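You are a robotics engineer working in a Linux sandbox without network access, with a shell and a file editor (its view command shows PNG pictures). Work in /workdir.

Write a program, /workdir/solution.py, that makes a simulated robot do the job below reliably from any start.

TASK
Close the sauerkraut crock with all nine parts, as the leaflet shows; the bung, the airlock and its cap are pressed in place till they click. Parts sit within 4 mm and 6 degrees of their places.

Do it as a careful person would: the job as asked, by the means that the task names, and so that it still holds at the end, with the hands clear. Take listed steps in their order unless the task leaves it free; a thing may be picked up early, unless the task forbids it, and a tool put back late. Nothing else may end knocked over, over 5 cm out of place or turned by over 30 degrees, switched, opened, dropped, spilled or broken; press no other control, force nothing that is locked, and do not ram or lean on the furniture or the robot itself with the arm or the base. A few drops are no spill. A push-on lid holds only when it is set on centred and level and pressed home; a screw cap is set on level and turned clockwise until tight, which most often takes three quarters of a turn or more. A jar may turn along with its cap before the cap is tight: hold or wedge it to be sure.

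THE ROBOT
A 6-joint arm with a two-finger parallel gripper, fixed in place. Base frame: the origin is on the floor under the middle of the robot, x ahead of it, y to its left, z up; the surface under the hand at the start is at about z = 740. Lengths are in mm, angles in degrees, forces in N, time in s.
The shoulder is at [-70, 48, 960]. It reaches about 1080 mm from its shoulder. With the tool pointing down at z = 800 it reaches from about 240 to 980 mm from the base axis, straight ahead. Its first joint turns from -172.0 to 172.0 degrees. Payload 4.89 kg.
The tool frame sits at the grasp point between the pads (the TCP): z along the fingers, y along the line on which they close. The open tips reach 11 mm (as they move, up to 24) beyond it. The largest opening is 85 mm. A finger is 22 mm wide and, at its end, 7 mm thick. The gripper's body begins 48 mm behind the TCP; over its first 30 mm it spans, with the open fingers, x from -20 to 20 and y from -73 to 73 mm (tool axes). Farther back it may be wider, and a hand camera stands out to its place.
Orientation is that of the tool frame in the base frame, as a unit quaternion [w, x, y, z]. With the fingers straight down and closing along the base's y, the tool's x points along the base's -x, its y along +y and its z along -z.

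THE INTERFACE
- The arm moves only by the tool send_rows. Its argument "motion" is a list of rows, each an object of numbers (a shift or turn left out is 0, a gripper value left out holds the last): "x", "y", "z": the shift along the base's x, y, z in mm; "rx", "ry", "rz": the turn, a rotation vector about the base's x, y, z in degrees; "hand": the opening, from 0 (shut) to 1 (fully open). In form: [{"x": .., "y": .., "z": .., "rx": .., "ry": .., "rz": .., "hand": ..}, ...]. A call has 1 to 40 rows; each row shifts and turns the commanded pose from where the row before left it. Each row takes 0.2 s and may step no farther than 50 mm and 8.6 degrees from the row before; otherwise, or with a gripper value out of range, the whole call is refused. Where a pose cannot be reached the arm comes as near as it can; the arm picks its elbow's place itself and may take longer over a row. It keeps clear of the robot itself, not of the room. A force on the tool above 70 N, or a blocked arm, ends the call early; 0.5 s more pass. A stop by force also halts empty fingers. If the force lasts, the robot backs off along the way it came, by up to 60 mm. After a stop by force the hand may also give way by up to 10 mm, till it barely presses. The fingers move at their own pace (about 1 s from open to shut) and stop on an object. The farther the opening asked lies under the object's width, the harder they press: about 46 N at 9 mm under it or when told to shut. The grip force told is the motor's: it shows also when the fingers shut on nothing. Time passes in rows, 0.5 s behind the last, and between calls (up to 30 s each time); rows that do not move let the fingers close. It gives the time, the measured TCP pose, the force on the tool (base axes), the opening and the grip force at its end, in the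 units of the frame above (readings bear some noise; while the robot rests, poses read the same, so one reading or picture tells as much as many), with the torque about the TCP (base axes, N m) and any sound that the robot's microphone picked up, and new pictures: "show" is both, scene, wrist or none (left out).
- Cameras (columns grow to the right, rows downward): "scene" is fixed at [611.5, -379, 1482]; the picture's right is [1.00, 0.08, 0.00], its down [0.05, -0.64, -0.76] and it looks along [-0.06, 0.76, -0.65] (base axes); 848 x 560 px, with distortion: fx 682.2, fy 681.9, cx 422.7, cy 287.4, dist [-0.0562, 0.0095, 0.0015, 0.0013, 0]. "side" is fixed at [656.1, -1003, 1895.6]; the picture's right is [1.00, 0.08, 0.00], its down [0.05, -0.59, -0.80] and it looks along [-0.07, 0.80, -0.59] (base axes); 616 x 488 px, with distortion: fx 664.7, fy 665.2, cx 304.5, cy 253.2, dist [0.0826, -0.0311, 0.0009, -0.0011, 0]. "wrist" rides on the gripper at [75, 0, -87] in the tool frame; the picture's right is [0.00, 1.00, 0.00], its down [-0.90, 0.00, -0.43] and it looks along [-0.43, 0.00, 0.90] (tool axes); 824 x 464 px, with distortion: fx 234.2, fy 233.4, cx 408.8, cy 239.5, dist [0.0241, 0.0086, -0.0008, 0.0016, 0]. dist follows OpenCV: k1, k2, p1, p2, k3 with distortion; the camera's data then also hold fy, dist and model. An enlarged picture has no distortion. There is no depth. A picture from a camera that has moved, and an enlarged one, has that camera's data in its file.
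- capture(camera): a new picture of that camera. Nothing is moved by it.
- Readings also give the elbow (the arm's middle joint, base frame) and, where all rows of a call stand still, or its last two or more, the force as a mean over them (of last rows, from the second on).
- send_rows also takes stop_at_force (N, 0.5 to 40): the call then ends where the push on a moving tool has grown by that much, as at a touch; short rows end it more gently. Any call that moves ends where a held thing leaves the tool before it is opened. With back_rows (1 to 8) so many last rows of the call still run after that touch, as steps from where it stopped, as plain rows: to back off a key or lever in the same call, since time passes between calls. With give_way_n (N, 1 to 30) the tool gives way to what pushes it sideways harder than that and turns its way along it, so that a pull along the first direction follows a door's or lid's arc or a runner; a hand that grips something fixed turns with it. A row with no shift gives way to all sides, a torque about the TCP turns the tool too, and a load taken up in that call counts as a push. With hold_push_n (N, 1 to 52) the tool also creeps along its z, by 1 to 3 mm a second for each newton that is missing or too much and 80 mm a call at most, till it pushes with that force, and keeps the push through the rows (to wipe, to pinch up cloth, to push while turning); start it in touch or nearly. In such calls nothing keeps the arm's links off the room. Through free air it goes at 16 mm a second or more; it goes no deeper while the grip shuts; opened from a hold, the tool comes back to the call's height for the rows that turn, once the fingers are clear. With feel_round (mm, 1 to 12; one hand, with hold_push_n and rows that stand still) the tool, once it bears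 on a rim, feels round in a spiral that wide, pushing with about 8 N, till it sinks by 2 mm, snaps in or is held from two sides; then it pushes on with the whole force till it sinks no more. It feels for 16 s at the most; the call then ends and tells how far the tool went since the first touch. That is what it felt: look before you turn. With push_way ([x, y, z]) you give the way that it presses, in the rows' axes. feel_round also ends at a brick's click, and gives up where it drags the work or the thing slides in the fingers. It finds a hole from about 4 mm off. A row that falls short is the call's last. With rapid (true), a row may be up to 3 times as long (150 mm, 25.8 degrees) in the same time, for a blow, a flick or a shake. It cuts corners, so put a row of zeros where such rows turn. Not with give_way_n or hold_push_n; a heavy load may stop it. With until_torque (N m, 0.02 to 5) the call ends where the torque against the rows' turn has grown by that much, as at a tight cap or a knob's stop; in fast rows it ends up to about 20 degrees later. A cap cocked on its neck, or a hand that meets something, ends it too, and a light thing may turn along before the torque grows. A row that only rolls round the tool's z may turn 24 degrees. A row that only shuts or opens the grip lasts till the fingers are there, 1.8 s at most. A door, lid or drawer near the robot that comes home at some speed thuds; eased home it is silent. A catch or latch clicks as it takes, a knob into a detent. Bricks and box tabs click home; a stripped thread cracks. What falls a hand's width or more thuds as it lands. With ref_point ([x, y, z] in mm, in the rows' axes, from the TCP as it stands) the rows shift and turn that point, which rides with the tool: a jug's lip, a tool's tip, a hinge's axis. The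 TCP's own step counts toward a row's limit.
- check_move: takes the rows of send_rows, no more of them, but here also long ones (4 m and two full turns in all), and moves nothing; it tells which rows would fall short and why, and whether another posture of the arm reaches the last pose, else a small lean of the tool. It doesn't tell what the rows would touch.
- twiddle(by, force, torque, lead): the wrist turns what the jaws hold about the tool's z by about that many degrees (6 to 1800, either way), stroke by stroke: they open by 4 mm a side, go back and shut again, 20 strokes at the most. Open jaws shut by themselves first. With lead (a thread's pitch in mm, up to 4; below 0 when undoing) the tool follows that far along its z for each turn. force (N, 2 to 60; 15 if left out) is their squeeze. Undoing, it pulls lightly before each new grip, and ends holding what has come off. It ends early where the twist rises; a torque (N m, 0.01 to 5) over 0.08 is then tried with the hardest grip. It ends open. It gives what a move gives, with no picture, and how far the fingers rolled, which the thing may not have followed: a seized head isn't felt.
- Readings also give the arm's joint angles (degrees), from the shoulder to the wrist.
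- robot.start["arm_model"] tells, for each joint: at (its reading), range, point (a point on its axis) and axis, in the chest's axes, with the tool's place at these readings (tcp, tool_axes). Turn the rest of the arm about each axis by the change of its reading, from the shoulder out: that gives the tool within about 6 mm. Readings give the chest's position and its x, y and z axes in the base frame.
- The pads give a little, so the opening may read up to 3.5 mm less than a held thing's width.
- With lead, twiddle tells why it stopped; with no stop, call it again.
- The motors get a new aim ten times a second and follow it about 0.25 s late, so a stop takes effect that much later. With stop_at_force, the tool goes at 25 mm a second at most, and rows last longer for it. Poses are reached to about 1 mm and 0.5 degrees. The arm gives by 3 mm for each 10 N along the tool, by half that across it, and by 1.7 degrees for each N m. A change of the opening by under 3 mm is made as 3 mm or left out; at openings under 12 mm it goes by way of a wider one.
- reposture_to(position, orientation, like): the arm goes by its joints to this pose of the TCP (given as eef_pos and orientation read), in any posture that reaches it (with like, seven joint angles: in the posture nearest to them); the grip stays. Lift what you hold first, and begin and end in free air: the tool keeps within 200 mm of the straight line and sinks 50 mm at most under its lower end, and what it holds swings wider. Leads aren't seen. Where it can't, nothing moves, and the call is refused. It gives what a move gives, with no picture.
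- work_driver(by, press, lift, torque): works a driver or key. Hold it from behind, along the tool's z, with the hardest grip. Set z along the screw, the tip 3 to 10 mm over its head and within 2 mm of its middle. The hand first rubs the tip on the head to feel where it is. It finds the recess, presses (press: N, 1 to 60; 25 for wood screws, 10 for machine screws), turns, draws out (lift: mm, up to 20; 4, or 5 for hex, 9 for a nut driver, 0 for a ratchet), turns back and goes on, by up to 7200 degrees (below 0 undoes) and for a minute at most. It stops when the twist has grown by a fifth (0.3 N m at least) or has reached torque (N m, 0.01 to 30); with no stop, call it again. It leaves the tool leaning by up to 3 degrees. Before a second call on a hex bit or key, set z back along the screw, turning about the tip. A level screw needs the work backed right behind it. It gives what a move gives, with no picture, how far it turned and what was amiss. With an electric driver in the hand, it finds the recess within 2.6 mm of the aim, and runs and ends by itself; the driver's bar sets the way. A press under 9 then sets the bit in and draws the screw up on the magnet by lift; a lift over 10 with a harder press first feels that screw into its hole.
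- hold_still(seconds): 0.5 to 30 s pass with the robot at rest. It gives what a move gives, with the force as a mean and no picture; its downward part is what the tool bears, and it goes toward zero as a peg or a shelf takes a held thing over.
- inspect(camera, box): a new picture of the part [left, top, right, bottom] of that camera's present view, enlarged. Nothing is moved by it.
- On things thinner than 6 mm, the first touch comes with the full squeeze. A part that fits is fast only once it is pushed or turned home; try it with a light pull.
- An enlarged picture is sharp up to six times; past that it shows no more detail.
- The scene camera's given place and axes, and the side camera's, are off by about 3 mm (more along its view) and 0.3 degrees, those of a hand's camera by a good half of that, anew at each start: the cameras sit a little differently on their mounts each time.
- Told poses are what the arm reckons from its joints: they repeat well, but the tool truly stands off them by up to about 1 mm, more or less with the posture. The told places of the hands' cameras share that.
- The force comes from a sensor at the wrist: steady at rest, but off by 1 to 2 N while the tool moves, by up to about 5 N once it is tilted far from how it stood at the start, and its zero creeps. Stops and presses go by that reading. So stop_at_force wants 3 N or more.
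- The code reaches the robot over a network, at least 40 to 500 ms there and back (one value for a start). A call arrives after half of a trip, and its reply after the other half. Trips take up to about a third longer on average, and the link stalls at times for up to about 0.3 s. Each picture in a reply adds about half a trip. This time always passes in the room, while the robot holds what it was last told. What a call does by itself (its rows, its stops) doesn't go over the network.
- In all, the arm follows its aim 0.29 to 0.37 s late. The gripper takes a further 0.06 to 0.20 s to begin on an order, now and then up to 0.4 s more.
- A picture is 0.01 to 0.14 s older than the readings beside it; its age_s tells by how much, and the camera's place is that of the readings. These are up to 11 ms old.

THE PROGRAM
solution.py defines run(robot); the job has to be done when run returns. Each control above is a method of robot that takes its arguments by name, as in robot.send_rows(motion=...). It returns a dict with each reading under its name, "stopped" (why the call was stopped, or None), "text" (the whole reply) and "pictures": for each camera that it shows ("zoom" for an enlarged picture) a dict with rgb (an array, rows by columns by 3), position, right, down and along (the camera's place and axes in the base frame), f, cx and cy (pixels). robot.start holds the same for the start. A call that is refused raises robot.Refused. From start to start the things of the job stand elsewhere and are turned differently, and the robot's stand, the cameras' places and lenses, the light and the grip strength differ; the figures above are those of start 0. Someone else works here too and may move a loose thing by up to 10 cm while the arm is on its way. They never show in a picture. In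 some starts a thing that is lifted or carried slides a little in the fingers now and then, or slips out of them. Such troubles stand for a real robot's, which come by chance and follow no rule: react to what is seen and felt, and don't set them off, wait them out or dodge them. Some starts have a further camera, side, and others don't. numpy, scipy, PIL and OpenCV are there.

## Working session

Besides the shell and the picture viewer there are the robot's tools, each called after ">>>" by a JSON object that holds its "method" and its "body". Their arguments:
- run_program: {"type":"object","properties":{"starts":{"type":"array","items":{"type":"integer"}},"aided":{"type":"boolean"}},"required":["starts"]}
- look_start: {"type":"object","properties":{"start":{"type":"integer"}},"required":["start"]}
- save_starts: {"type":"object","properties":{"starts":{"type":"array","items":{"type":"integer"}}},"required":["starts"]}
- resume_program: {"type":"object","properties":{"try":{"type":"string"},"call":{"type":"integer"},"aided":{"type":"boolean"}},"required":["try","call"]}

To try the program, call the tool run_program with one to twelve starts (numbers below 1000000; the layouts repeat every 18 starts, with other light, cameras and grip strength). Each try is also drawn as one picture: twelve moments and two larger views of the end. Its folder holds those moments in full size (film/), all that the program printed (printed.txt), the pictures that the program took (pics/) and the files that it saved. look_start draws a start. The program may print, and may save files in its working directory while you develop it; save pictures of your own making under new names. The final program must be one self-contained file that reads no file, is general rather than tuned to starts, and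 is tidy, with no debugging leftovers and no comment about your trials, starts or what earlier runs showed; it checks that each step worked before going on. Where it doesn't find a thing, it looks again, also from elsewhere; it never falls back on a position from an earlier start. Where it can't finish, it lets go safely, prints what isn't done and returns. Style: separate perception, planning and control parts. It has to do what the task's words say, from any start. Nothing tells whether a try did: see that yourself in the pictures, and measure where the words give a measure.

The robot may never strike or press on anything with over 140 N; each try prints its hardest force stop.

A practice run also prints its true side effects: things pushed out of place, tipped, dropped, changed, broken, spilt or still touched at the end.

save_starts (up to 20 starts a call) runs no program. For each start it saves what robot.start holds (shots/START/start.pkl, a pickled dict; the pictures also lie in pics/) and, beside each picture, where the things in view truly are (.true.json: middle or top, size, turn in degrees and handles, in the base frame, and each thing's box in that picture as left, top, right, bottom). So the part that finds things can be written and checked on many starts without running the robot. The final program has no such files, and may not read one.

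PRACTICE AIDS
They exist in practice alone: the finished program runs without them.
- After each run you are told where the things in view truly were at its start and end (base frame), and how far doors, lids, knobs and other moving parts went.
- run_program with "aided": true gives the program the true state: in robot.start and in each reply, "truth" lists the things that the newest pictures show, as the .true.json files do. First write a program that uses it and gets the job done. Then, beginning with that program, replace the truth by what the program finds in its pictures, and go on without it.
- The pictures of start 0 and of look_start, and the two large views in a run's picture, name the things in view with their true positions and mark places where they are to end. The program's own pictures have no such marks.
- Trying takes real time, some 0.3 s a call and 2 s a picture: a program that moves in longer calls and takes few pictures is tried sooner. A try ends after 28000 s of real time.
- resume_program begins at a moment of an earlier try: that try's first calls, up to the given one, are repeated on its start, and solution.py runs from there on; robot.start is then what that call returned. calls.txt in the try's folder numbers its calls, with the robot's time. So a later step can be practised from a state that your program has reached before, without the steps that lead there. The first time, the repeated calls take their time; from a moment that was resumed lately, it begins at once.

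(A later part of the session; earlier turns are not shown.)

```bash
cd /workdir && wc -l src/*.py && ls
```

```text
    16 src/00_head.py
   404 src/10_geometry.py
    50 src/20_shapes.py
   137 src/25_robot.py
   139 src/28_world.py
   190 src/30_fit.py
   312 src/40_find.py
    73 src/45_eyes.py
   321 src/50_plan.py
   131 src/60_control.py
   198 src/65_lookout.py
   154 src/70_handler.py
   133 src/80_job.py
  2258 total
build.py
chk.py
dev.py
ed.py
explib.py
geo.py
geo2.py
geo3.py
geo4.py
geo5.py
geo6.py
lg.sh
mont.py
pics
runs
shots
show.py
solution.py
src
start0
t1.py
t10.py
t11.py
t12.py
t13.py
t14.py
t15.py
t16.py
t17.py
t18.py
t19.py
t2.py
t20.py
t3.py
t4.py
t5.py
t6.py
t7.py
t8.py
t9.py
truths.pkl
v
x_collect.py
x_e.py
x_fault.py
x_log.py
x_resume.py
x_truth.py
xh.py
```

```bash
cd /workdir && cat src/00_head.py src/10_geometry.py src/20_shapes.py src/25_robot.py src/28_world.py
```

```text
"""Close the sauerkraut crock: press plate, two weights, seal, lid, bung, airlock, float, cap.

Parts of this file: geometry and shapes, perception, planning, control, and the job itself.
Lengths are in mm, angles in degrees, forces in N.
"""
import contextlib
import functools
import itertools
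import math
from dataclasses import dataclass, field

import cv2
import numpy as np
from scipy import ndimage
from scipy.spatial.transform import Rotation

# ======================================================================================
# Geometry
# ======================================================================================

X, Y, Z = np.eye(3)


def unit(v):
    v = np.asarray(v, float)
    return v / np.maximum(np.linalg.norm(v, axis=-1, keepdims=True), 1e-12)


def length(v):
    return float(np.linalg.norm(v))


def turn(axis, degrees):
    return Rotation.from_rotvec(unit(axis) * np.radians(degrees)).as_matrix()


def rotvec(matrix):
    return Rotation.from_matrix(matrix).as_rotvec(degrees=True)


def angle_between(a, b):
    return float(np.degrees(np.arctan2(length(np.cross(a, b)), np.dot(a, b))))


def swing(a, b):
    """The shortest turn that takes direction a to direction b."""
    axis = np.cross(a, b)
    if length(axis) < 1e-9:
        axis = np.cross(a, X if abs(unit(a)[0]) < 0.9 else Y)
    return turn(axis, angle_between(a, b))


def heading(degrees):
    return np.array([np.cos(np.radians(degrees)), np.sin(np.radians(degrees)), 0.0])


def bearing(v):
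    return float(np.degrees(np.arctan2(v[1], v[0])))


class Pose:
    """A rigid placement: the axes R (as columns) and the origin p."""

    def __init__(self, R=None, p=(0, 0, 0)):
        self.R = np.eye(3) if R is None else np.array(R, float)
        self.p = np.array(p, float)

    def __matmul__(self, other):
        R = self.R @ other.R
        return Pose(R @ (1.5 * np.eye(3) - 0.5 * R.T @ R), self.apply(other.p))     # keeps the axes square

    @property
    def axis(self):
        return self.R[:, 2]

    def inverse(self):
        return Pose(self.R.T, -self.R.T @ self.p)

    def apply(self, points):
        return np.asarray(points, float) @ self.R.T + self.p

    def local(self, points):
        return (np.asarray(points, float) - self.p) @ self.R

    def shifted(self, by):
        return Pose(self.R, self.p + by)

    def turned(self, rotation, pivot):
        return Pose(rotation @ self.R, pivot + rotation @ (self.p - pivot))


def twist(values):
    """The pose for a small shift (three values, mm) and turn (three values, radians)."""
    return Pose(Rotation.from_rotvec(values[3:]).as_matrix(), values[:3])


def along_axis(height):
    return Pose(p=(0, 0, height))


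class Round:
    """A solid of revolution about its z, from a closed counter-clockwise (radius, height) outline."""

    def __init__(self, outline, pose=None, faint=(), ends=True):
        self.outline = np.array(outline, float)
        self.pose = pose or Pose()
        self.run = np.roll(self.outline, -1, axis=0) - self.outline
        self.normal = unit(np.c_[self.run[:, 1], -self.run[:, 0]])
        self.circles = [i for i, (r, _) in enumerate(self.outline) if ends and r > 0 and i not in faint]

    def edges(self, eye, step):
        """Points, tangents, outward directions and weights of the edges that face the eye."""
        eye = self.pose.local(eye)
        found = []
        for i in self.circles:
            r, z = self.outline[i]
            count = int(np.clip(2 * np.pi * r / step, 16, 120))
            a = (np.arange(count) + 0.37 * i) * 2 * np.pi / count
            radial = np.c_[np.cos(a), np.sin(a), np.zeros(count)]
            points = r * radial + z * Z
            sides = [n[0] * radial + n[1] * Z for n in (self.normal[i - 1], self.normal[i])]
            facing = sum((np.sum((eye - points) * side, axis=1) > 0).astype(int) for side in sides)
            weight = np.array([0.0, 1.0, 0.5])[facing]
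            found.append((points, np.cross(Z, radial), unit(sides[0] + sides[1]), weight))
        for (r, z), run, (nr, nz) in zip(self.outline, self.run, self.normal):
            if length(run) < 3 or nr < 0.5 or r <= 0:
                continue
            cosine = (nr * r + nz * (z - eye[2])) / max(nr * np.hypot(*eye[:2]), 1e-9)
            if abs(cosine) >= 1:
                continue
            count = int(np.clip(length(run) / step, 2, 30))
            t = ((np.arange(count) + 0.5) / count)[:, None]
            for sign in (-1, 1):
                radial = heading(bearing(eye) + sign * np.degrees(np.arccos(cosine)))
                line = run[0] * radial + run[1] * Z
                ones = np.ones((count, 1))
                found.append((r * radial + z * Z + t * line, ones * unit(line),
                              ones * (nr * radial + nz * Z), ones[:, 0]))
        return _gathered(found, self.pose)

    def hides(self, eye, points):
        """Which points lie behind or inside this solid, seen from the eye."""
        start = self.pose.local(points)
        ray = self.pose.local(eye) - start
        (r0, z0), (dr, dz) = self.outline.T[:, None, :], self.run.T[:, None, :]
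        sx, sy, sz = start.T[:, :, None]
        rx, ry, rz = ray.T[:, :, None]
        flat = np.abs(dz) < 1e-6
        with np.errstate(all="ignore"):
            t = (z0 - sz) / rz
            radius = np.hypot(sx + t * rx, sy + t * ry)
            hit = flat & (t > 0) & (t < 1) & ((radius - r0) * (radius - r0 - dr) < 0)
            slope = dr / np.where(flat, 1, dz)
            r_start, r_rate = r0 + slope * (sz - z0), slope * rz
            a = rx ** 2 + ry ** 2 - r_rate ** 2
            b = sx * rx + sy * ry - r_start * r_rate
            root = np.sqrt(b ** 2 - a * (sx ** 2 + sy ** 2 - r_start ** 2))
            for t in ((-b - root) / a, (-b + root) / a):
                z = sz + t * rz
                hit |= ~flat & (t > 0) & (t < 1) & ((z - z0) * (z - z0 - dz) < 0)
        return hit.any(axis=1)

    def distance(self, points):
        """Distance from the surface, negative inside."""
        local = self.pose.local(points)
        q = np.c_[np.hypot(local[:, 0], local[:, 1]), local[:, 2]]
        return _polygon_distance(q, self.outline, self.run, (self.outline[:, 0] > 0) | (self.run[:, 0] > 0))

    def hull(self):
        ways = np.array([heading(a) for a in range(0, 360, 30)])
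        return self.pose.apply(np.vstack([r * ways + z * Z for r, z in self.outline]))

    def surface(self, step):
        """Points spread over the surface, with their outward normals."""
        points, normals = [], []
        for corner, run, (nr, nz) in zip(self.outline, self.run, self.normal):
            for t in np.arange(0, 1, 1 / np.ceil(length(run) / step)):
                r, z = corner + t * run
                if r > 0:
                    a = np.linspace(0, 2 * np.pi, int(max(12, 2 * np.pi * r / step)), endpoint=False)
                    radial = np.c_[np.cos(a), np.sin(a), 0 * a]
                    points.append(r * radial + z * Z)
                    normals.append(nr * radial + nz * Z)
        return self.pose.apply(np.vstack(points)), np.vstack(normals) @ self.pose.R.T


class Prism:
    """A convex counter-clockwise (x, y) outline, drawn out between two heights and then coated by `rounding`."""

    def __init__(self, outline, bottom, top, pose=None, rounding=0.0):
        self.rounding = rounding
        self.outline = np.array(outline, float)
        self.bottom, self.top = bottom, top
        self.pose = pose or Pose()
        self.run = np.roll(self.outline, -1, axis=0) - self.outline
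        self.sides = unit(np.c_[self.run[:, 1], -self.run[:, 0], np.zeros(len(self.run))])
        self.normals = np.vstack([self.sides, Z, -Z])
        self.levels = np.r_[np.sum(self.sides[:, :2] * self.outline, axis=1), top, -bottom]

    def edges(self, eye, step):
        eye = self.pose.local(eye)
        facing = (self.normals @ eye > self.levels + self.rounding).astype(int)
        count = len(self.outline)
        found = []

        def add(start, line, first, second):
            n = int(max(1, round(length(line) / step)))
            crease = 0.5 if self.normals[first] @ self.normals[second] < 0.7 and not self.rounding else 0.0
            weight = (0.0, 1.0, crease)[facing[first] + facing[second]]
            if weight:
                ones, outward = np.ones((n, 1)), unit(self.normals[first] + self.normals[second])
                grazed = unit(np.cross(line, eye - start))
                start = start + self.rounding * np.sign(grazed @ outward) * grazed
                found.append((start + ((np.arange(n) + 0.5) / n)[:, None] * line, ones * unit(line), ones * outward,
                              weight * ones[:, 0]))

        for i, (corner, run) in enumerate(zip(self.outline, self.run)):
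            add(np.r_[corner, self.top], np.r_[run, 0], i, count)
            add(np.r_[corner, self.bottom], np.r_[run, 0], i, count + 1)
            add(np.r_[corner, self.bottom], (self.top - self.bottom) * Z, i, (i - 1) % count)
        return _gathered(found, self.pose)

    def hides(self, eye, points):
        start = self.pose.local(points)
        gap = self.levels - start @ self.normals.T
        rate = (self.pose.local(eye) - start) @ self.normals.T
        t = gap / np.where(np.abs(rate) < 1e-9, 1e-9, rate)
        entering = rate <= -1e-9
        return np.where(entering, t, 0).max(axis=1) < np.where(entering, 1, t).min(axis=1)

    def distance(self, points):
        local = self.pose.local(points)
        across = _polygon_distance(local[:, :2], self.outline, self.run, slice(None))
        upward = np.maximum(local[:, 2] - self.top, self.bottom - local[:, 2])
        outside = np.hypot(np.maximum(across, 0), np.maximum(upward, 0))
        return outside + np.minimum(np.maximum(across, upward), 0) - self.rounding

    def hull(self):
        corners = np.array([(x, y, z) for x, y in self.outline for z in (self.bottom, self.top)])
        return self.pose.apply(np.vstack([corners + self.rounding * way for way in (X, Y, Z, -X, -Y, -Z)]))

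    def surface(self, step):
        points, normals = [], []
        middle = self.outline.mean(axis=0)
        heights = np.linspace(self.bottom, self.top, int(np.ceil((self.top - self.bottom) / step)) + 1)
        for corner, run, side in zip(self.outline, self.run, self.sides):
            for t in np.arange(0, 1, 1 / np.ceil(length(run) / step)):
                rim = corner + t * run
                points += [np.r_[rim, z] for z in heights]
                normals += [side] * len(heights)
                for s in np.arange(0, 1, 1 / np.ceil(length(rim - middle) / step))[1:]:
                    points += [np.r_[rim + s * (middle - rim), z] for z in (self.top, self.bottom)]
                    normals += [Z, -Z]
        normals = np.array(normals)
        return self.pose.apply(points + self.rounding * normals), normals @ self.pose.R.T


class Heap:
    """A crumpled cloth: it rises from the edge of its footprint, a grid of flags that begins at `low`."""

    def __init__(self, footprint, low, step, height):
        self.low, self.step = np.array(low, float), step
        inside = (ndimage.distance_transform_edt(footprint) - ndimage.distance_transform_edt(~footprint)) * step
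        self.tops = np.minimum(inside - 6, height)

    def _top(self, points):
        return ndimage.map_coordinates(self.tops, ((points[:, :2] - self.low) / self.step).T[::-1], order=1,
                                       mode="nearest")

    def hides(self, eye, points):
        rays = unit(eye - points)
        return np.any([self._top(probe) > probe[:, 2] for probe in (points + step * rays for step in range(0, 200, 10))],
                      axis=0) | ((self._top(points) > -6) & (points[:, 2] < 60))

    def distance(self, points):
        return 0.7 * (points[:, 2] - self._top(points))

    def hull(self):
        rows, columns = np.nonzero(self.tops > -6)
        return np.c_[self.low + self.step * np.c_[columns, rows], np.maximum(self.tops[rows, columns], 0)]


def box(low, high, rounding=0.0):
    (x0, y0, z0), (x1, y1, z1) = np.minimum(low, high) + rounding, np.maximum(low, high) - rounding
    return Prism([(x0, y0), (x1, y0), (x1, y1), (x0, y1)], z0, z1, rounding=rounding)


def rod(start, end, radius):
    span = np.subtract(end, start, dtype=float)
    size = length(span)
    return Round([(0, 0), (radius, 0), (radius, size), (0, size)], Pose(swing(Z, span), start), ends=False)


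def _gathered(found, pose):
    if not found:
        return np.zeros((0, 3)), np.zeros((0, 3)), np.zeros((0, 3)), np.zeros(0)
    points, tangents, outward, weight = (np.concatenate(column) for column in zip(*found))
    keep = weight > 0
    return pose.apply(points[keep]), tangents[keep] @ pose.R.T, outward[keep] @ pose.R.T, weight[keep]


def _polygon_distance(points, corners, runs, bounding):
    offset = points[:, None, :] - corners
    t = np.clip(np.sum(offset * runs, axis=2) / np.sum(runs ** 2, axis=1), 0, 1)
    gap = np.linalg.norm(offset - t[:, :, None] * runs, axis=2)[:, bounding].min(axis=1)
    with np.errstate(all="ignore"):
        share = offset[:, :, 1] / runs[:, 1]
        crossings = ((offset[:, :, 1] < 0) != (offset[:, :, 1] < runs[:, 1])) & (offset[:, :, 0] < share * runs[:, 0])
    return np.where(crossings.sum(axis=1) % 2 == 1, -gap, gap)


class Shape:
    """The solids that make up one thing, in its own frame (origin under its middle, z up)."""

    def __init__(self, solids, round_about_z=True):
        self.solids = solids
        self.is_round = round_about_z
        points = np.vstack([solid.hull() for solid in solids])
        self.middle = (points.min(axis=0) + points.max(axis=0)) / 2
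        self.size = np.ptp(points, axis=0)
        self.radius = float(np.linalg.norm(points - self.middle, axis=1).max())
        self.height = float(points[:, 2].max())

    def edges(self, eye, step):
        points, tangents, outward, weight = (
            np.concatenate(column) for column in zip(*(solid.edges(eye, step) for solid in self.solids)))
        seen = ~self.hides(eye, points + 0.12 * outward)
        return points[seen], tangents[seen], outward[seen], weight[seen]

    def hides(self, eye, points):
        return np.any([solid.hides(eye, points) for solid in self.solids], axis=0)

    def distance(self, points):
        return np.min([solid.distance(points) for solid in self.solids], axis=0)

    def skin(self):
        """Points spread over the surface, and their outward normals."""
        pieces = [solid.surface(np.clip(self.radius / 6, 4, 11)) for solid in self.solids]
        return tuple(np.vstack(column) for column in zip(*pieces))


class Squashed(Shape):
    """A soft shape, pressed to a share of its width along its y."""

    def __init__(self, shape, share):
        super().__init__(shape.solids)
        self.whole, self.scale = shape, np.array([1, share, 1])

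    def edges(self, eye, step):
< truncated lines 351-452 >
    "lid": Shape([Round([(10.4, 0), (63.5, 0), (63.5, 7), (77.2, 7), (78, 7.8), (78, 16.2), (77.2, 17), (22, 17),
                         (22, 36.2), (21.2, 37), (11.5, 37), (10.4, 35.9)])]),
    "bung": Shape([Round([(4.7, 0), (8.3, 0), (10, 1.8), (10, 12), (14.2, 12), (15, 12.8), (15, 23.2), (14.2, 24),
                          (5.9, 24), (4.7, 22.8)])]),
    "airlock": Shape([Round([(0, 0), (3.2, 0), (4.2, 1), (4.2, 20), (17.2, 20), (18, 20.8), (18, 68), (15, 68),
                             (15, 24), (4.4, 24), (4.4, 57), (3.2, 58.2), (0, 58.2)])]),
    "float": Shape([Round([(7.5, 0), (9.8, 0), (10.5, 0.7), (10.5, 30.7), (10.5, 33.3), (9.8, 34), (0, 34), (0, 31),
                           (7.5, 31)])]),
    "cap": Shape([Round([(18.5, 0), (21, 0), (21.5, 0.5), (21.5, 7.5), (21.5, 11.2), (20.7, 12), (0, 12), (0, 7.5),
                         (18.5, 7.5)])]),
    "holder": Shape([Round([(5, 0), (16, 0), (16, 15.2), (15.2, 16), (6, 16), (5, 15)])]),
    "mat": Shape([Prism(_rounded_rectangle(MAT_LENGTH / 2, MAT_WIDTH / 2, 20), 0, MAT_HEIGHT)], round_about_z=False),
    "sheet": Shape([box((-LEAFLET_WIDTH / 2, 0, -0.2), (LEAFLET_WIDTH / 2, 297, 0))], round_about_z=False),
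    "leaflet": Shape([Prism([(-5, 0), (190, 0), (140, 268), (130, 268)], -LEAFLET_WIDTH / 2 - 6, LEAFLET_WIDTH / 2 + 6,
                            Pose(np.column_stack([Y, Z, X])))], round_about_z=False),
}


# ======================================================================================
# The robot's own shape and reach
# ======================================================================================

FULL_OPENING = 85.0
PAD_LENGTH, PAD_HALF_WIDTH, PAD_THICKNESS = 37.5, 11.0, 7.0
FINGERS_DOWN = turn(Y, 180)
CAMERA_PLACE = np.array([75.0, 0.0, -87.6])


def tip_reach(opening):
    """How far the finger tips lie beyond the TCP; they swing forward as they close."""
    return float(np.sqrt(57.15 ** 2 - (opening / 2 - 4.9) ** 2) - 32.3)


def pad_boxes(opening):
    half, tip = opening / 2, tip_reach(opening)
    return [box((-PAD_HALF_WIDTH, side * half, tip - PAD_LENGTH), (PAD_HALF_WIDTH, side * (half + PAD_THICKNESS), tip))
            for side in (-1, 1)]


@functools.lru_cache(maxsize=None)
def hand_shape(opening):
    half, tip = opening / 2, tip_reach(opening)
    knuckle = np.array([(half + 1, tip - 38), (half + 15, tip - 38), (half + 31, tip - 47),
                        (63 + 0.25 * half, -63 - 0.4 * half), (60, -78 - 0.4 * half), (7, -84)])
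    solids = pad_boxes(opening)
    for side in (-1, 1):
        solids.append(box((-8, side * (half + 6), tip - 40), (8, side * (half + 13.7), tip - 6.5)))
        outline = cv2.convexHull(np.float32(knuckle * (side, 1)))[:, 0]
        solids.append(Prism(outline, -18, 18, Pose(np.column_stack([Y, Z, X]))))
    solids += [box((-15, -42, -100), (15, 42, -48)), rod((0, 0, -100), (0, 0, -200), 39),
               box((-55, -25, -122), (-30, 25, -83)), box((36, -6, -127), (70, 6, -103))]
    return Shape(solids, round_about_z=False)


@functools.lru_cache(maxsize=None)
def hand_points(opening):
    """Points on the hand, each with the room it needs: little at the tips, more toward the wrist."""
    solids = hand_shape(opening).solids + [box((63, -15, -119), (99, 15, -82))]
    points = np.vstack([solid.surface(5 if i < 2 else 14)[0] for i, solid in enumerate(solids)])
    return points, np.interp(tip_reach(opening) - points[:, 2], (10, 40, 100), (1.0, 3.0, 8.0))


class Kinematics:
    """The arm in its working posture: elbow up, wrist out. Joints are numbered from 0, at the base."""

    def __init__(self, start):
        model = start["arm_model"]
        moving = [i for i, axis in enumerate(model["axis"]) if length(axis) > 0.5]
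        points = np.array(model["point"])[moving] + start["chest position"]
        axes = np.array(model["axis"])[moving]
        self.limits = np.array(model["range"])[moving]
        self.base = points[0]
        self.sideways = (points - self.base) @ axes[1]
        self.upper, self.fore = (length(np.cross(points[i + 1] - points[i], axes[1])) for i in (1, 2))
        self.wrist = -(points[5] - points[4]) @ axes[4]
        self.hand = (np.add(model["tcp"], start["chest position"]) - points[4]) @ axes[5]
        self.barred = []    # joint angles that the robot wouldn't go to

    def joints(self, tool):
        """Joint angles for a tool pose; the arm is taken as stretched where it can't reach that far."""
        x, z = tool.R[:, 0], tool.R[:, 2]
        centre = tool.p - self.hand * z - self.base
        q0 = math.atan2(centre[1], centre[0]) - math.asin(min(1, self.sideways[4] / math.hypot(*centre[:2])))
        out, side = np.array([math.cos(q0), math.sin(q0), 0]), np.array([-math.sin(q0), math.cos(q0), 0])
        q4 = math.acos(min(1, max(-1, z @ side)))
        pitch = math.atan2(-z @ out, -z[2])
        link = math.cos(pitch) * out - math.sin(pitch) * Z
        radial, height = (centre - self.wrist * link) @ out, centre[2] - self.wrist * link[2]
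        bend = (radial ** 2 + height ** 2 - self.upper ** 2 - self.fore ** 2) / (2 * self.upper * self.fore)
        q2 = math.acos(min(1, max(-1, bend)))
        q1 = math.atan2(radial, height) - math.atan2(self.fore * math.sin(q2), self.upper + self.fore * math.cos(q2))
        q5 = math.atan2(tool.R[:, 1] @ link, -x @ link)
        return np.degrees([q0, q1, q2, q1 + q2 - pitch, q4, q5])

    def reaches(self, tool, spare=1.0):
        """Whether the pose lies clear of the joints' ends, the arm's dead points and the forearm."""
        q = self.joints(tool)
        return (np.all((q > self.limits[:, 0] + 6 * spare) & (q < self.limits[:, 1] - 6 * spare))
                and 12 + 10 * spare < q[2] < 140 and abs(q[4] - 90) < 68 - 6 * spare
                and (q[4] < 105 or self._room_at_forearm(tool) > 12 + 10 * spare)
                and (spare < 1 or all(np.abs(q - barred).max() > 12 for barred in self.barred)))

    def _room_at_forearm(self, tool):
        elbow, wrist, radius = self.links(tool)[2]
        offsets, span = tool.apply(hand_points(FULL_OPENING)[0][::3]) - elbow, wrist - elbow
        nearest = np.clip(offsets @ span / (span @ span), 0, 1)[:, None] * span
        return np.linalg.norm(offsets - nearest, axis=1).min() - radius

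    def wrist_angles(self, tool):
        """The tool's attitude as pitch (toward the base), sideways swing and roll."""
        q = self.joints(tool)
        return np.array([q[1] + q[2] - q[3], q[4], q[5]])

    def pose(self, position, angles):
        pitch, swing_angle, roll = angles
        offset = self.sideways[4] + self.hand * math.cos(math.radians(swing_angle))
        away = np.subtract(position, self.base)[:2]
        q0 = bearing(away) - math.degrees(math.asin(np.clip(offset / length(away), -1, 1)))
        return Pose(turn(Z, q0) @ turn(Y, pitch) @ turn(X, 90 - swing_angle) @ turn(Z, -roll) @ FINGERS_DOWN, position)

    def pose_within_reach(self, position, angles):
        """The same, but drawn in toward the base as far as it takes."""
        inward = unit(np.r_[(self.base - position)[:2], 0])
        poses = (self.pose(position + pull * inward, angles) for pull in range(0, 200, 10))
        return next((pose for pose in poses if self.reaches(pose, 0.7)), self.pose(position, angles))

    def links(self, tool):
        """The arm's links as (from, to, radius)."""
        q0, q1, q2, q3 = self.joints(tool)[:4]
        out, side = heading(q0), heading(q0 + 90)

        def direction(angle):
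            return math.cos(math.radians(angle)) * Z + math.sin(math.radians(angle)) * out

        elbow = self.base + self.upper * direction(q1)
        wrist = elbow + self.fore * direction(q1 + q2)
        link, wide = direction(q1 + q2 - q3 + 90), self.sideways[4] * side
        centre = wrist + wide + self.wrist * link
        return [(self.base + wide, elbow + wide, 58), (elbow - 30 * side, elbow + 1.3 * wide, 62), (elbow, wrist, 44),
                (wrist - 30 * side, wrist + wide, 44), (wrist + wide - 35 * link, centre, 44),
                (centre - 35 * tool.axis, centre + 60 * tool.axis, 44)]

    def points(self, tool, opening):
        """Points on the hand and in the arm, each with the room it needs."""
        points, room = hand_points(round(opening))
        links = self.links(tool)[2:]
        return (np.vstack([tool.apply(points)] + [np.linspace(a, b, 8) for a, b, _ in links]),
                np.concatenate([room] + [np.full(8, radius + 15.0) for _, _, radius in links]))

    def bodies(self, tool, opening):
        """The hand and the arm, as things that hide others."""
        return [Body(hand_shape(round(opening)), tool)] + [
            Body(Shape([rod(a, b, radius)]), Pose()) for a, b, radius in self.links(tool)]


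# ======================================================================================
# What is known about the table
# ======================================================================================

TABLE_HEIGHT = 740.0
HOME_DISTANCE, HOME_ANGLE = 3.2, 4.5


class Trouble(Exception):
    """A step didn't go as planned; a new look and a new try may mend it."""


def kind_of(name):
    return name.split()[0]


@dataclass
class Seat:
    """Where a part goes: on the axis of its support, so high over the support's origin."""
    support: str
    height: float
    entry: float            # how far it goes down from where it first may touch
    clicks: bool = False
    creep: float = 0.0      # on a slope it, or what it bears, creeps down by this much times the sine: aim that far up


SEATS = {
    "plate": Seat("crock", 55, 49, creep=8),
    "weight": Seat("crock", 61, 43, creep=17),
    "seal": Seat("crock", 100, 4),
    "lid": Seat("crock", 104, 7, creep=5),
    "bung": Seat("lid", 25, 12, clicks=True),
    "airlock": Seat("bung", 4, 20, clicks=True),
    "float": Seat("airlock", 27, 41),
    "cap": Seat("airlock", 60.5, 7.5, clicks=True),
}
ORDER = ("plate", "weight 1", "weight 2", "seal", "lid", "bung", "airlock", "float", "cap")
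COVERS = ("seal", "lid", "bung", "airlock")


class World:
    """Fixed things, loose things (the crock and its parts), and which parts are in the crock."""

    def __init__(self):
        self.fixed = {"table": Body(Shape([box((-2000, -2000, -300), (2000, 2000, 0))]), along_axis(TABLE_HEIGHT))}
        self.loose = {}
        self.seated = []
        self.handled = set()    # the parts that have been lifted, and so may have fallen anywhere
        self.slips = []         # (name, width, cost) of the grips out of which a part has slipped
        self.mirages = []       # (kind, place) where a close look didn't find what was expected
        self.blocks = []        # the tool poses on the way to which the fingers met something
        self.held = None        # the name of the part in the hand
        self.grip = None

    def bodies(self, *without):
        return [body for name, body in {**self.fixed, **self.loose}.items() if name not in without]

    def hiders(self, *without):
        return self.bodies("table", "mat", *without)

    def load(self):
        """The held part in the tool's frame, or None."""
        return self.held and Body(SHAPES[kind_of(self.held)], self.grip.pose.inverse())

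    def carry(self, tool):
        """Put the held part where the hand has it."""
        if self.held:
            self.loose[self.held] = self.load().at(tool @ self.load().pose)

    def may_have_fallen(self, kind):
        return any(kind_of(name) == kind and name not in self.seated for name in self.handled)

    def neighbours(self, name, within):
        """The other parts that lie about within a distance of one, the nearest first."""
        gaps = {other: self.loose[other].distance(self.loose[name].points, within + 1).min()
                for other in ORDER if other in self.loose and other not in (name, *self.seated)}
        return [other for other in sorted(gaps, key=gaps.get) if gaps[other] < within]

    def members(self, name):
        """The names of a thing and of all that sits in it."""
        return [name, *self.seated] if name == "crock" else [name]

    def shell(self, crock="crock"):
        """The crock and the parts that close it as one body, in the crock's frame."""
        frame = self.loose["crock"].pose
        parts = [self.loose[name].at(frame.inverse() @ self.loose[name].pose) for name in self.seated if name in COVERS]
        return Body(Group([Body(SHAPES[crock], Pose()), *parts]), frame)

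    def move_crock(self, pose):
        change = pose @ self.loose["crock"].pose.inverse()
        for name in self.members("crock"):
            self.loose[name] = self.loose[name].at(change @ self.loose[name].pose)

    def ground(self, point):
        """The height of the mat or the table under a point."""
        mat = self.fixed["mat"]
        probe = np.array([[point[0], point[1], mat.middle[2]]])
        return mat.pose.p[2] + MAT_HEIGHT * (mat.distance(probe)[0] < 0)

    def is_on_crock(self, name):
        return length(self.loose["crock"].pose.local(self.loose[name].middle)[:2]) < 75

    def seats(self, name):
        """The poses in which a part is home, leaving aside the free spin of a round one."""
        seat = SEATS[kind_of(name)]
        home = self.loose[seat.support].pose @ along_axis(seat.height)
        home = home.shifted(seat.creep * (Z - home.axis[2] * home.axis))
        if kind_of(name) != "weight":
            return [home]
        taken = [self.loose[other].middle for other in self.seated if kind_of(other) == "weight" and other != name]
        return [pose for pose in (home, home @ Pose(turn(Z, 180))) if all(pose.local(point)[1] < 0 for point in taken)]

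    def misplacement(self, name):
        """How far a part is from home: sideways, upward, and in degrees."""
        body = self.loose[name]
        errors = []
        for seat in self.seats(name):
            offset = seat.local(body.middle) - body.shape.middle
            angle = angle_between(seat.axis, body.pose.axis) if body.shape.is_round else length(
                rotvec(seat.R.T @ body.pose.R))
            errors.append((length(offset[:2]), offset[2], angle))
        return min(errors, key=lambda error: error[0])

    def is_home(self, name):
        sideways, upward, angle = self.misplacement(name)
        if name == "float":     # once it is down in the airlock, its walls keep it within the limits
            return sideways < 5 and abs(upward) < 2.5
        return math.hypot(sideways, upward) < HOME_DISTANCE and angle < HOME_ANGLE

    def is_near_home(self, name):
        sideways, upward, _ = self.misplacement(name)
        return sideways < 12 and abs(upward) < 20

    def is_entered(self, name):
        """Whether a part that clicks sits in the mouth of its seat, ready to be pressed."""
        seat, (sideways, upward, angle) = SEATS[kind_of(name)], self.misplacement(name)
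        return seat.clicks and sideways < 4 and upward < seat.entry - 1.2 and angle < 11
```

```bash
cd /workdir && sed -n 325,404p src/10_geometry.py && sed -n 1,32p src/20_shapes.py && cat src/30_fit.py
```

```text
class Squashed(Shape):
    """A soft shape, pressed to a share of its width along its y."""

    def __init__(self, shape, share):
        super().__init__(shape.solids)
        self.whole, self.scale = shape, np.array([1, share, 1])

    def edges(self, eye, step):
        points, tangents, outward, weight = self.whole.edges(eye / self.scale, step)
        return points * self.scale, unit(tangents * self.scale), outward, weight

    def hides(self, eye, points):
        return self.whole.hides(eye / self.scale, points / self.scale)


class Group(Shape):
    """Several bodies as one shape."""

    def __init__(self, bodies):
        self.bodies = bodies
        self.skin = np.vstack([body.points for body in bodies]), np.vstack([body.normals for body in bodies])
        super().__init__([box(self.skin[0].min(axis=0), self.skin[0].max(axis=0))], round_about_z=False)

    def edges(self, eye, step):
        found = [_gathered([body.shape.edges(body.pose.local(eye), step * body.shape.radius / self.radius)], body.pose)
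                 for body in self.bodies]
        points, tangents, outward, weight = (np.concatenate(column) for column in zip(*found))
        seen = ~self.hides(eye, points + 0.12 * outward)
        return points[seen], tangents[seen], outward[seen], weight[seen]

    def hides(self, eye, points):
        return np.any([body.hides(eye, points) for body in self.bodies], axis=0)


@dataclass
class Body:
    """A shape at a pose in the base frame."""
    shape: Shape
    pose: Pose

    @property
    def middle(self):
        return self.pose.apply(self.shape.middle)

    @property
    def tilt(self):
        return angle_between(self.pose.axis, Z)

    @property
    def points(self):
        return self.pose.apply(self.shape.skin[0])

    @property
    def normals(self):
        return self.shape.skin[1] @ self.pose.R.T

    def at(self, pose):
        return Body(self.shape, pose)

    def hides(self, eye, points):
        ray = unit(points - eye)
        offset = self.middle - eye
        near = offset @ offset - (ray @ offset) ** 2 < self.shape.radius ** 2
        hidden = np.zeros(len(points), bool)
        if near.any():
            hidden[near] = self.shape.hides(self.pose.local(eye), self.pose.local(points[near]))
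        return hidden

    def distance(self, points, within=60.0):
        """Distance of points from the body; exact where it is under `within`."""
        local = self.pose.local(points)
        gap = np.max(np.abs(local - self.shape.middle) - self.shape.size / 2 - 3, axis=1)
        near = gap < within
        if near.any():
            gap[near] = self.shape.distance(local[near])
        return gap


# ======================================================================================
# Shapes of the things
# ======================================================================================

def _crock_handles():
    corners = [(72, -22.5, 70.5), (85.5, -15, 70.5), (85.5, 15, 70.5), (72, 22.5, 70.5)]
    return [rod(np.multiply(a, (side, 1, 1)), np.multiply(b, (side, 1, 1)), 4.8)
            for side in (-1, 1) for a, b in zip(corners, corners[1:])]


def _half_moon(radius, gap):
    start = np.degrees(np.arcsin(gap / radius))
    return [radius * heading(a)[:2] for a in np.linspace(start, 180 - start, 17)]


def _rounded_rectangle(half_length, half_width, radius):
    return [np.multiply((half_length - radius, half_width - radius), np.sign(heading(corner + 45)[:2]))
            + radius * heading(corner + a)[:2] for corner in (0, 90, 180, 270) for a in (0, 30, 60, 90)]


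MAT_LENGTH, MAT_WIDTH, MAT_HEIGHT = 840.0, 280.0, 12.0
LEAFLET_WIDTH, LEAFLET_LEAN = 420.0, 27.0
CROCK_BODY = Round([(0, 0), (71.3, 0), (71.3, 90), (80, 90), (80, 103.2), (79.2, 104), (75.3, 104), (74.5, 103.2),
                    (74.5, 100), (64.8, 100), (64, 99.2), (64, 55), (0, 55)], faint=(1, 2, 11))
SHAPES = {
    "crock": Shape([CROCK_BODY] + _crock_handles(), round_about_z=False),
    "bowl": Shape([CROCK_BODY]),
    "handles": Shape(_crock_handles(), round_about_z=False),
    "plate": Shape([Round([(0, 0), (60.3, 0), (61.5, 1.2), (61.5, 4.8), (60.3, 6), (8, 6), (8, 34), (6, 36), (0, 36)])]),
    "weight": Shape([Prism(_half_moon(59, 12), 2, 16, rounding=2), box((-17.5, 26.6, 13.6), (17.5, 37.9, 34), 2.2)],
                    round_about_z=False),
    "seal": Shape([Round([(65.3, 0.3), (73.5, 0.3), (73.5, 10.2), (72.7, 11), (66.1, 11), (65.3, 10.2)])]),
# ======================================================================================
# Perception: pictures, and fitting shapes to their edges
# ======================================================================================

class View:
    """One picture without distortion, with its camera's pose (x right, y down, z along the view)."""

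    def __init__(self, camera, picture, mount=None, blockers=(), slack=0.3):
        self.camera = camera
        self.rgb = np.ascontiguousarray(picture["rgb"][:, :, :3])
        self.f, self.centre = float(picture["f"]), np.array([picture["cx"], picture["cy"]], float)
        axes = np.column_stack([picture[key] for key in ("right", "down", "along")])
        self.told = Pose(Rotation.from_matrix(axes).as_matrix(), picture["position"])
        self.pose = self.told @ (mount or Pose())
        self.blockers = list(blockers)
        self.slack = slack      # by how much all that it shows may be shifted
        self.gains = np.ones(3, np.float32)

    def project(self, points):
        local = self.pose.local(points)
        depth = np.maximum(local[..., 2], 1.0)
        return self.f * local[..., :2] / depth[..., None] + self.centre, depth

    def rays(self, pixels):
        flat = (np.asarray(pixels, float) - self.centre) / self.f
        return unit(np.concatenate([flat, np.ones(flat.shape[:-1] + (1,))], axis=-1) @ self.pose.R.T)

    def on_plane(self, pixels, height):
        rays = self.rays(pixels)
        return self.pose.p + rays * ((height - self.pose.p[2]) / np.minimum(rays[..., 2:], -1e-3))

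    def shows(self, points, others=(), margin=2):
        """Which points are inside the picture and not behind the robot or other things."""
        pixels, depth = self.project(points)
        size = np.array(self.rgb.shape[1::-1])
        seen = np.all((pixels > margin) & (pixels < size - 1 - margin), axis=1) & (depth > 10)
        for body in (*self.blockers, *others):
            if seen.any():
                seen[seen] = ~body.hides(self.pose.p, points[seen])
        return seen

    @property
    def hsv(self):
        """Hue (from -60 to 300, so that red is in one piece), saturation and value."""
        smooth = cv2.GaussianBlur(self.rgb, (0, 0), 0.8) * (self.gains / 255)
        hue, saturation, value = cv2.split(cv2.cvtColor(smooth, cv2.COLOR_RGB2HSV))
        return (hue + 60) % 360 - 60, saturation, value

    def shade(self, blur):
        """Blurred logarithm of the colours, in which an edge is as strong in shadow as in light."""
        return cv2.log(cv2.GaussianBlur(self.rgb.astype(np.float32), (0, 0), blur) + 18)


@dataclass
class Edges:
    """Points on a shape's edges in one view, and where the picture has edges beside each of them."""
    points: np.ndarray
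    across: np.ndarray      # a shift d of a point moves it by d @ across (mm) across its edge
    weight: np.ndarray
    offsets: np.ndarray     # the picture's edges, in mm across
    strength: np.ndarray    # 0 to 1


EDGE_CHOICES = 5
CLEAR_EDGE = 0.09


def find_edges(view, body, others, reach, grain):
    """Search `reach` mm to both sides of the body's visible edges, resolving details of `grain` mm."""
    step = max(body.shape.radius / 22, 1.4 * grain)
    points, tangents, _, weight = body.shape.edges(body.pose.local(view.pose.p), step)
    points, tangents = body.pose.apply(points), tangents @ body.pose.R.T
    seen = view.shows(points, others)
    points, tangents, weight = points[seen], tangents[seen], weight[seen]
    if len(points) < 8:
        return None
    pixels, depth = view.project(points)
    way = view.project(points + 0.5 * tangents)[0] - pixels
    scale = view.f / depth
    weight = weight * np.clip(np.linalg.norm(way, axis=1) / (0.5 * scale), 0.05, 1)
    way = unit(way)
    normal = np.c_[-way[:, 1], way[:, 0]]
    across = np.c_[normal, -np.sum(normal * (pixels - view.centre), axis=1) / view.f] @ view.pose.R.T

    blur = 2 ** (np.clip(round(2 * np.log2(0.5 * grain * np.median(scale))), -1, 6) / 2)
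    shade = view.shade(blur)
    pitch = max(0.7 * blur, 0.6)
    half = int(np.ceil(reach * np.median(scale) / pitch)) + 4
    line = pixels[:, None, :] + (np.arange(-half, half + 1) * pitch)[None, :, None] * normal[:, None, :]
    taps = []
    for side in (-2.2, 0, 2.2):
        at = (line + side * blur * way[:, None, :]).astype(np.float32)
        taps.append(cv2.remap(shade, at[..., 0], at[..., 1], cv2.INTER_LINEAR, borderMode=cv2.BORDER_REPLICATE))
    profile = sum(taps) / 3
    slope = np.linalg.norm(profile[:, 2:] - profile[:, :-2], axis=2)
    sideways = np.linalg.norm(taps[2] - taps[0], axis=2)[:, 1:-1] * pitch / (2.2 * blur)
    before, here, after = slope[:, :-2], slope[:, 1:-1], slope[:, 2:]
    floor = ndimage.minimum_filter1d(slope, 9, axis=1)[:, 1:-1]
    rise = np.maximum(here - floor - 1.2 * sideways[:, 1:-1], 0) * 1.8
    strength = np.where((here > before) & (here >= after), rise ** 2 / (rise ** 2 + CLEAR_EDGE ** 2), 0)
    place = np.arange(-half + 2, half - 1) + 0.5 * (after - before) / np.maximum(2 * here - before - after, 1e-6)
    offsets = np.where(strength > 0, place, 0) * pitch / scale[:, None]
    best = np.argsort(-strength * (1 - 0.3 * np.abs(offsets) / reach), axis=1)[:, :EDGE_CHOICES]
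    return Edges(points, across, weight, np.take_along_axis(offsets, best, 1), np.take_along_axis(strength, best, 1))


def twist_rates(edges, frame):
    """How the edge points move across their edges for a twist given in a frame."""
    return np.c_[edges.across @ frame.R, np.cross(edges.points - frame.p, edges.across) @ frame.R]


def align(edges, rates, centre, grain, starts, rounds=8):
    """Find the values that bring most points onto edges. The values are in units of their prior spread."""
    offsets = np.vstack([e.offsets for e in edges]).astype(np.float32)
    strength = np.vstack([e.strength for e in edges]).astype(np.float32)
    weight = np.concatenate([e.weight / max(e.weight.sum(), 40) for e in edges]) * 60
    values = np.array(starts, float)
    for width in np.geomspace(2.2 * grain, 0.7 * grain, rounds) if len(values) > 1 else [0.7 * grain] * rounds:
        miss = offsets - (values @ rates.T).astype(np.float32)[:, :, None]
        pull = strength * np.exp(-0.5 * (miss / np.float32(width)) ** 2)
        best = pull.argmax(axis=2)[:, :, None]
        pull, miss = (np.take_along_axis(a, best, 2)[:, :, 0] for a in (pull, miss))
        force = weight * pull / width ** 2
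        stiffness = (rates.T * force[:, None, :]) @ rates + np.eye(rates.shape[1])
        push = (force * miss) @ rates - (values - centre)
        merit = pull @ weight - 0.5 * np.sum((values - centre) ** 2, axis=1)
        values = values + np.linalg.solve(stiffness, push[:, :, None])[:, :, 0]
    return values[merit.argmax()]


def agreement(edges, shift, grain):
    """The share of the edge points that have an edge of the picture at them."""
    miss = edges.offsets - np.reshape(shift, (-1, 1))
    pull = (edges.strength * np.exp(-0.5 * (miss / grain) ** 2)).max(axis=1)
    return float(pull @ edges.weight / edges.weight.sum())


@dataclass
class Fit:
    body: Body
    score: float = 0.0
    evidence: float = 0.0                          # edge points that are found, less those that are missed
    scores: dict = field(default_factory=dict)     # by view
    shifts: dict = field(default_factory=dict)     # by view: how far off the body appears in it


COARSE = ((9.0, 1.6, 40), (4.0, 0.8, 24))
ROUGH = ((5.0, 1.2, 24), (2.5, 0.8, 12))
FINE = ((3.0, 0.5, 24), (1.5, 0.25, 12))


def fit_body(views, body, shift=3.0, tilt=4.0, spin=0.0, stages=FINE, others=(), axes=None):
    """Move a body till its edges lie on those in the views.

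    shift, tilt and spin tell how far off it may be, along and about `axes` (by default its own).
    """
    random = np.random.default_rng(0)
    spread = np.r_[np.broadcast_to(shift, 3), np.radians(np.r_[np.broadcast_to(tilt, 2), spin])]
    frame = Pose(body.pose.R if axes is None else axes, body.middle)
    total = np.zeros(6)
    moved = body
    for reach, grain, tries in stages:
        found = [(view, find_edges(view, moved, others, reach + 2 * view.slack, grain)) for view in views]
        found = [(view, edges) for view, edges in found if edges is not None]
        if not found:
            return Fit(body)
        blocks = []
        for i, (view, edges) in enumerate(found):
            slack = np.zeros((len(edges.points), 2 * len(found)))
            slack[:, 2 * i:2 * i + 2] = edges.across @ view.pose.R[:, :2] * view.slack
            blocks.append(np.c_[twist_rates(edges, Pose(frame.R, moved.middle)) * spread, slack])
        rates = np.vstack(blocks)
        scatter = np.minimum(1, 0.25 * reach / np.maximum(np.sqrt(np.mean(rates ** 2, axis=0)), 1e-9))
        starts = random.normal(size=(tries, rates.shape[1])) * scatter
        starts[0] = 0
        centre = np.r_[-total, np.zeros(2 * len(found))]
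        values = align([edges for _, edges in found], rates, centre, grain, starts)
        total = total + values[:6]
        moved = body.at(frame @ twist(total * spread) @ frame.inverse() @ body.pose)
    fit = Fit(moved)
    amounts = [min(edges.weight.sum(), 60) for _, edges in found]
    for i, ((view, edges), block) in enumerate(zip(found, blocks)):
        fit.scores[view] = agreement(edges, block @ values, grain)
        fit.shifts[view] = view.pose.R[:, :2] @ values[6 + 2 * i:8 + 2 * i] * view.slack
        fit.score += fit.scores[view] * amounts[i] / max(sum(amounts), 20)
        fit.evidence += (fit.scores[view] - 0.4) * edges.weight.sum()
    return fit
```

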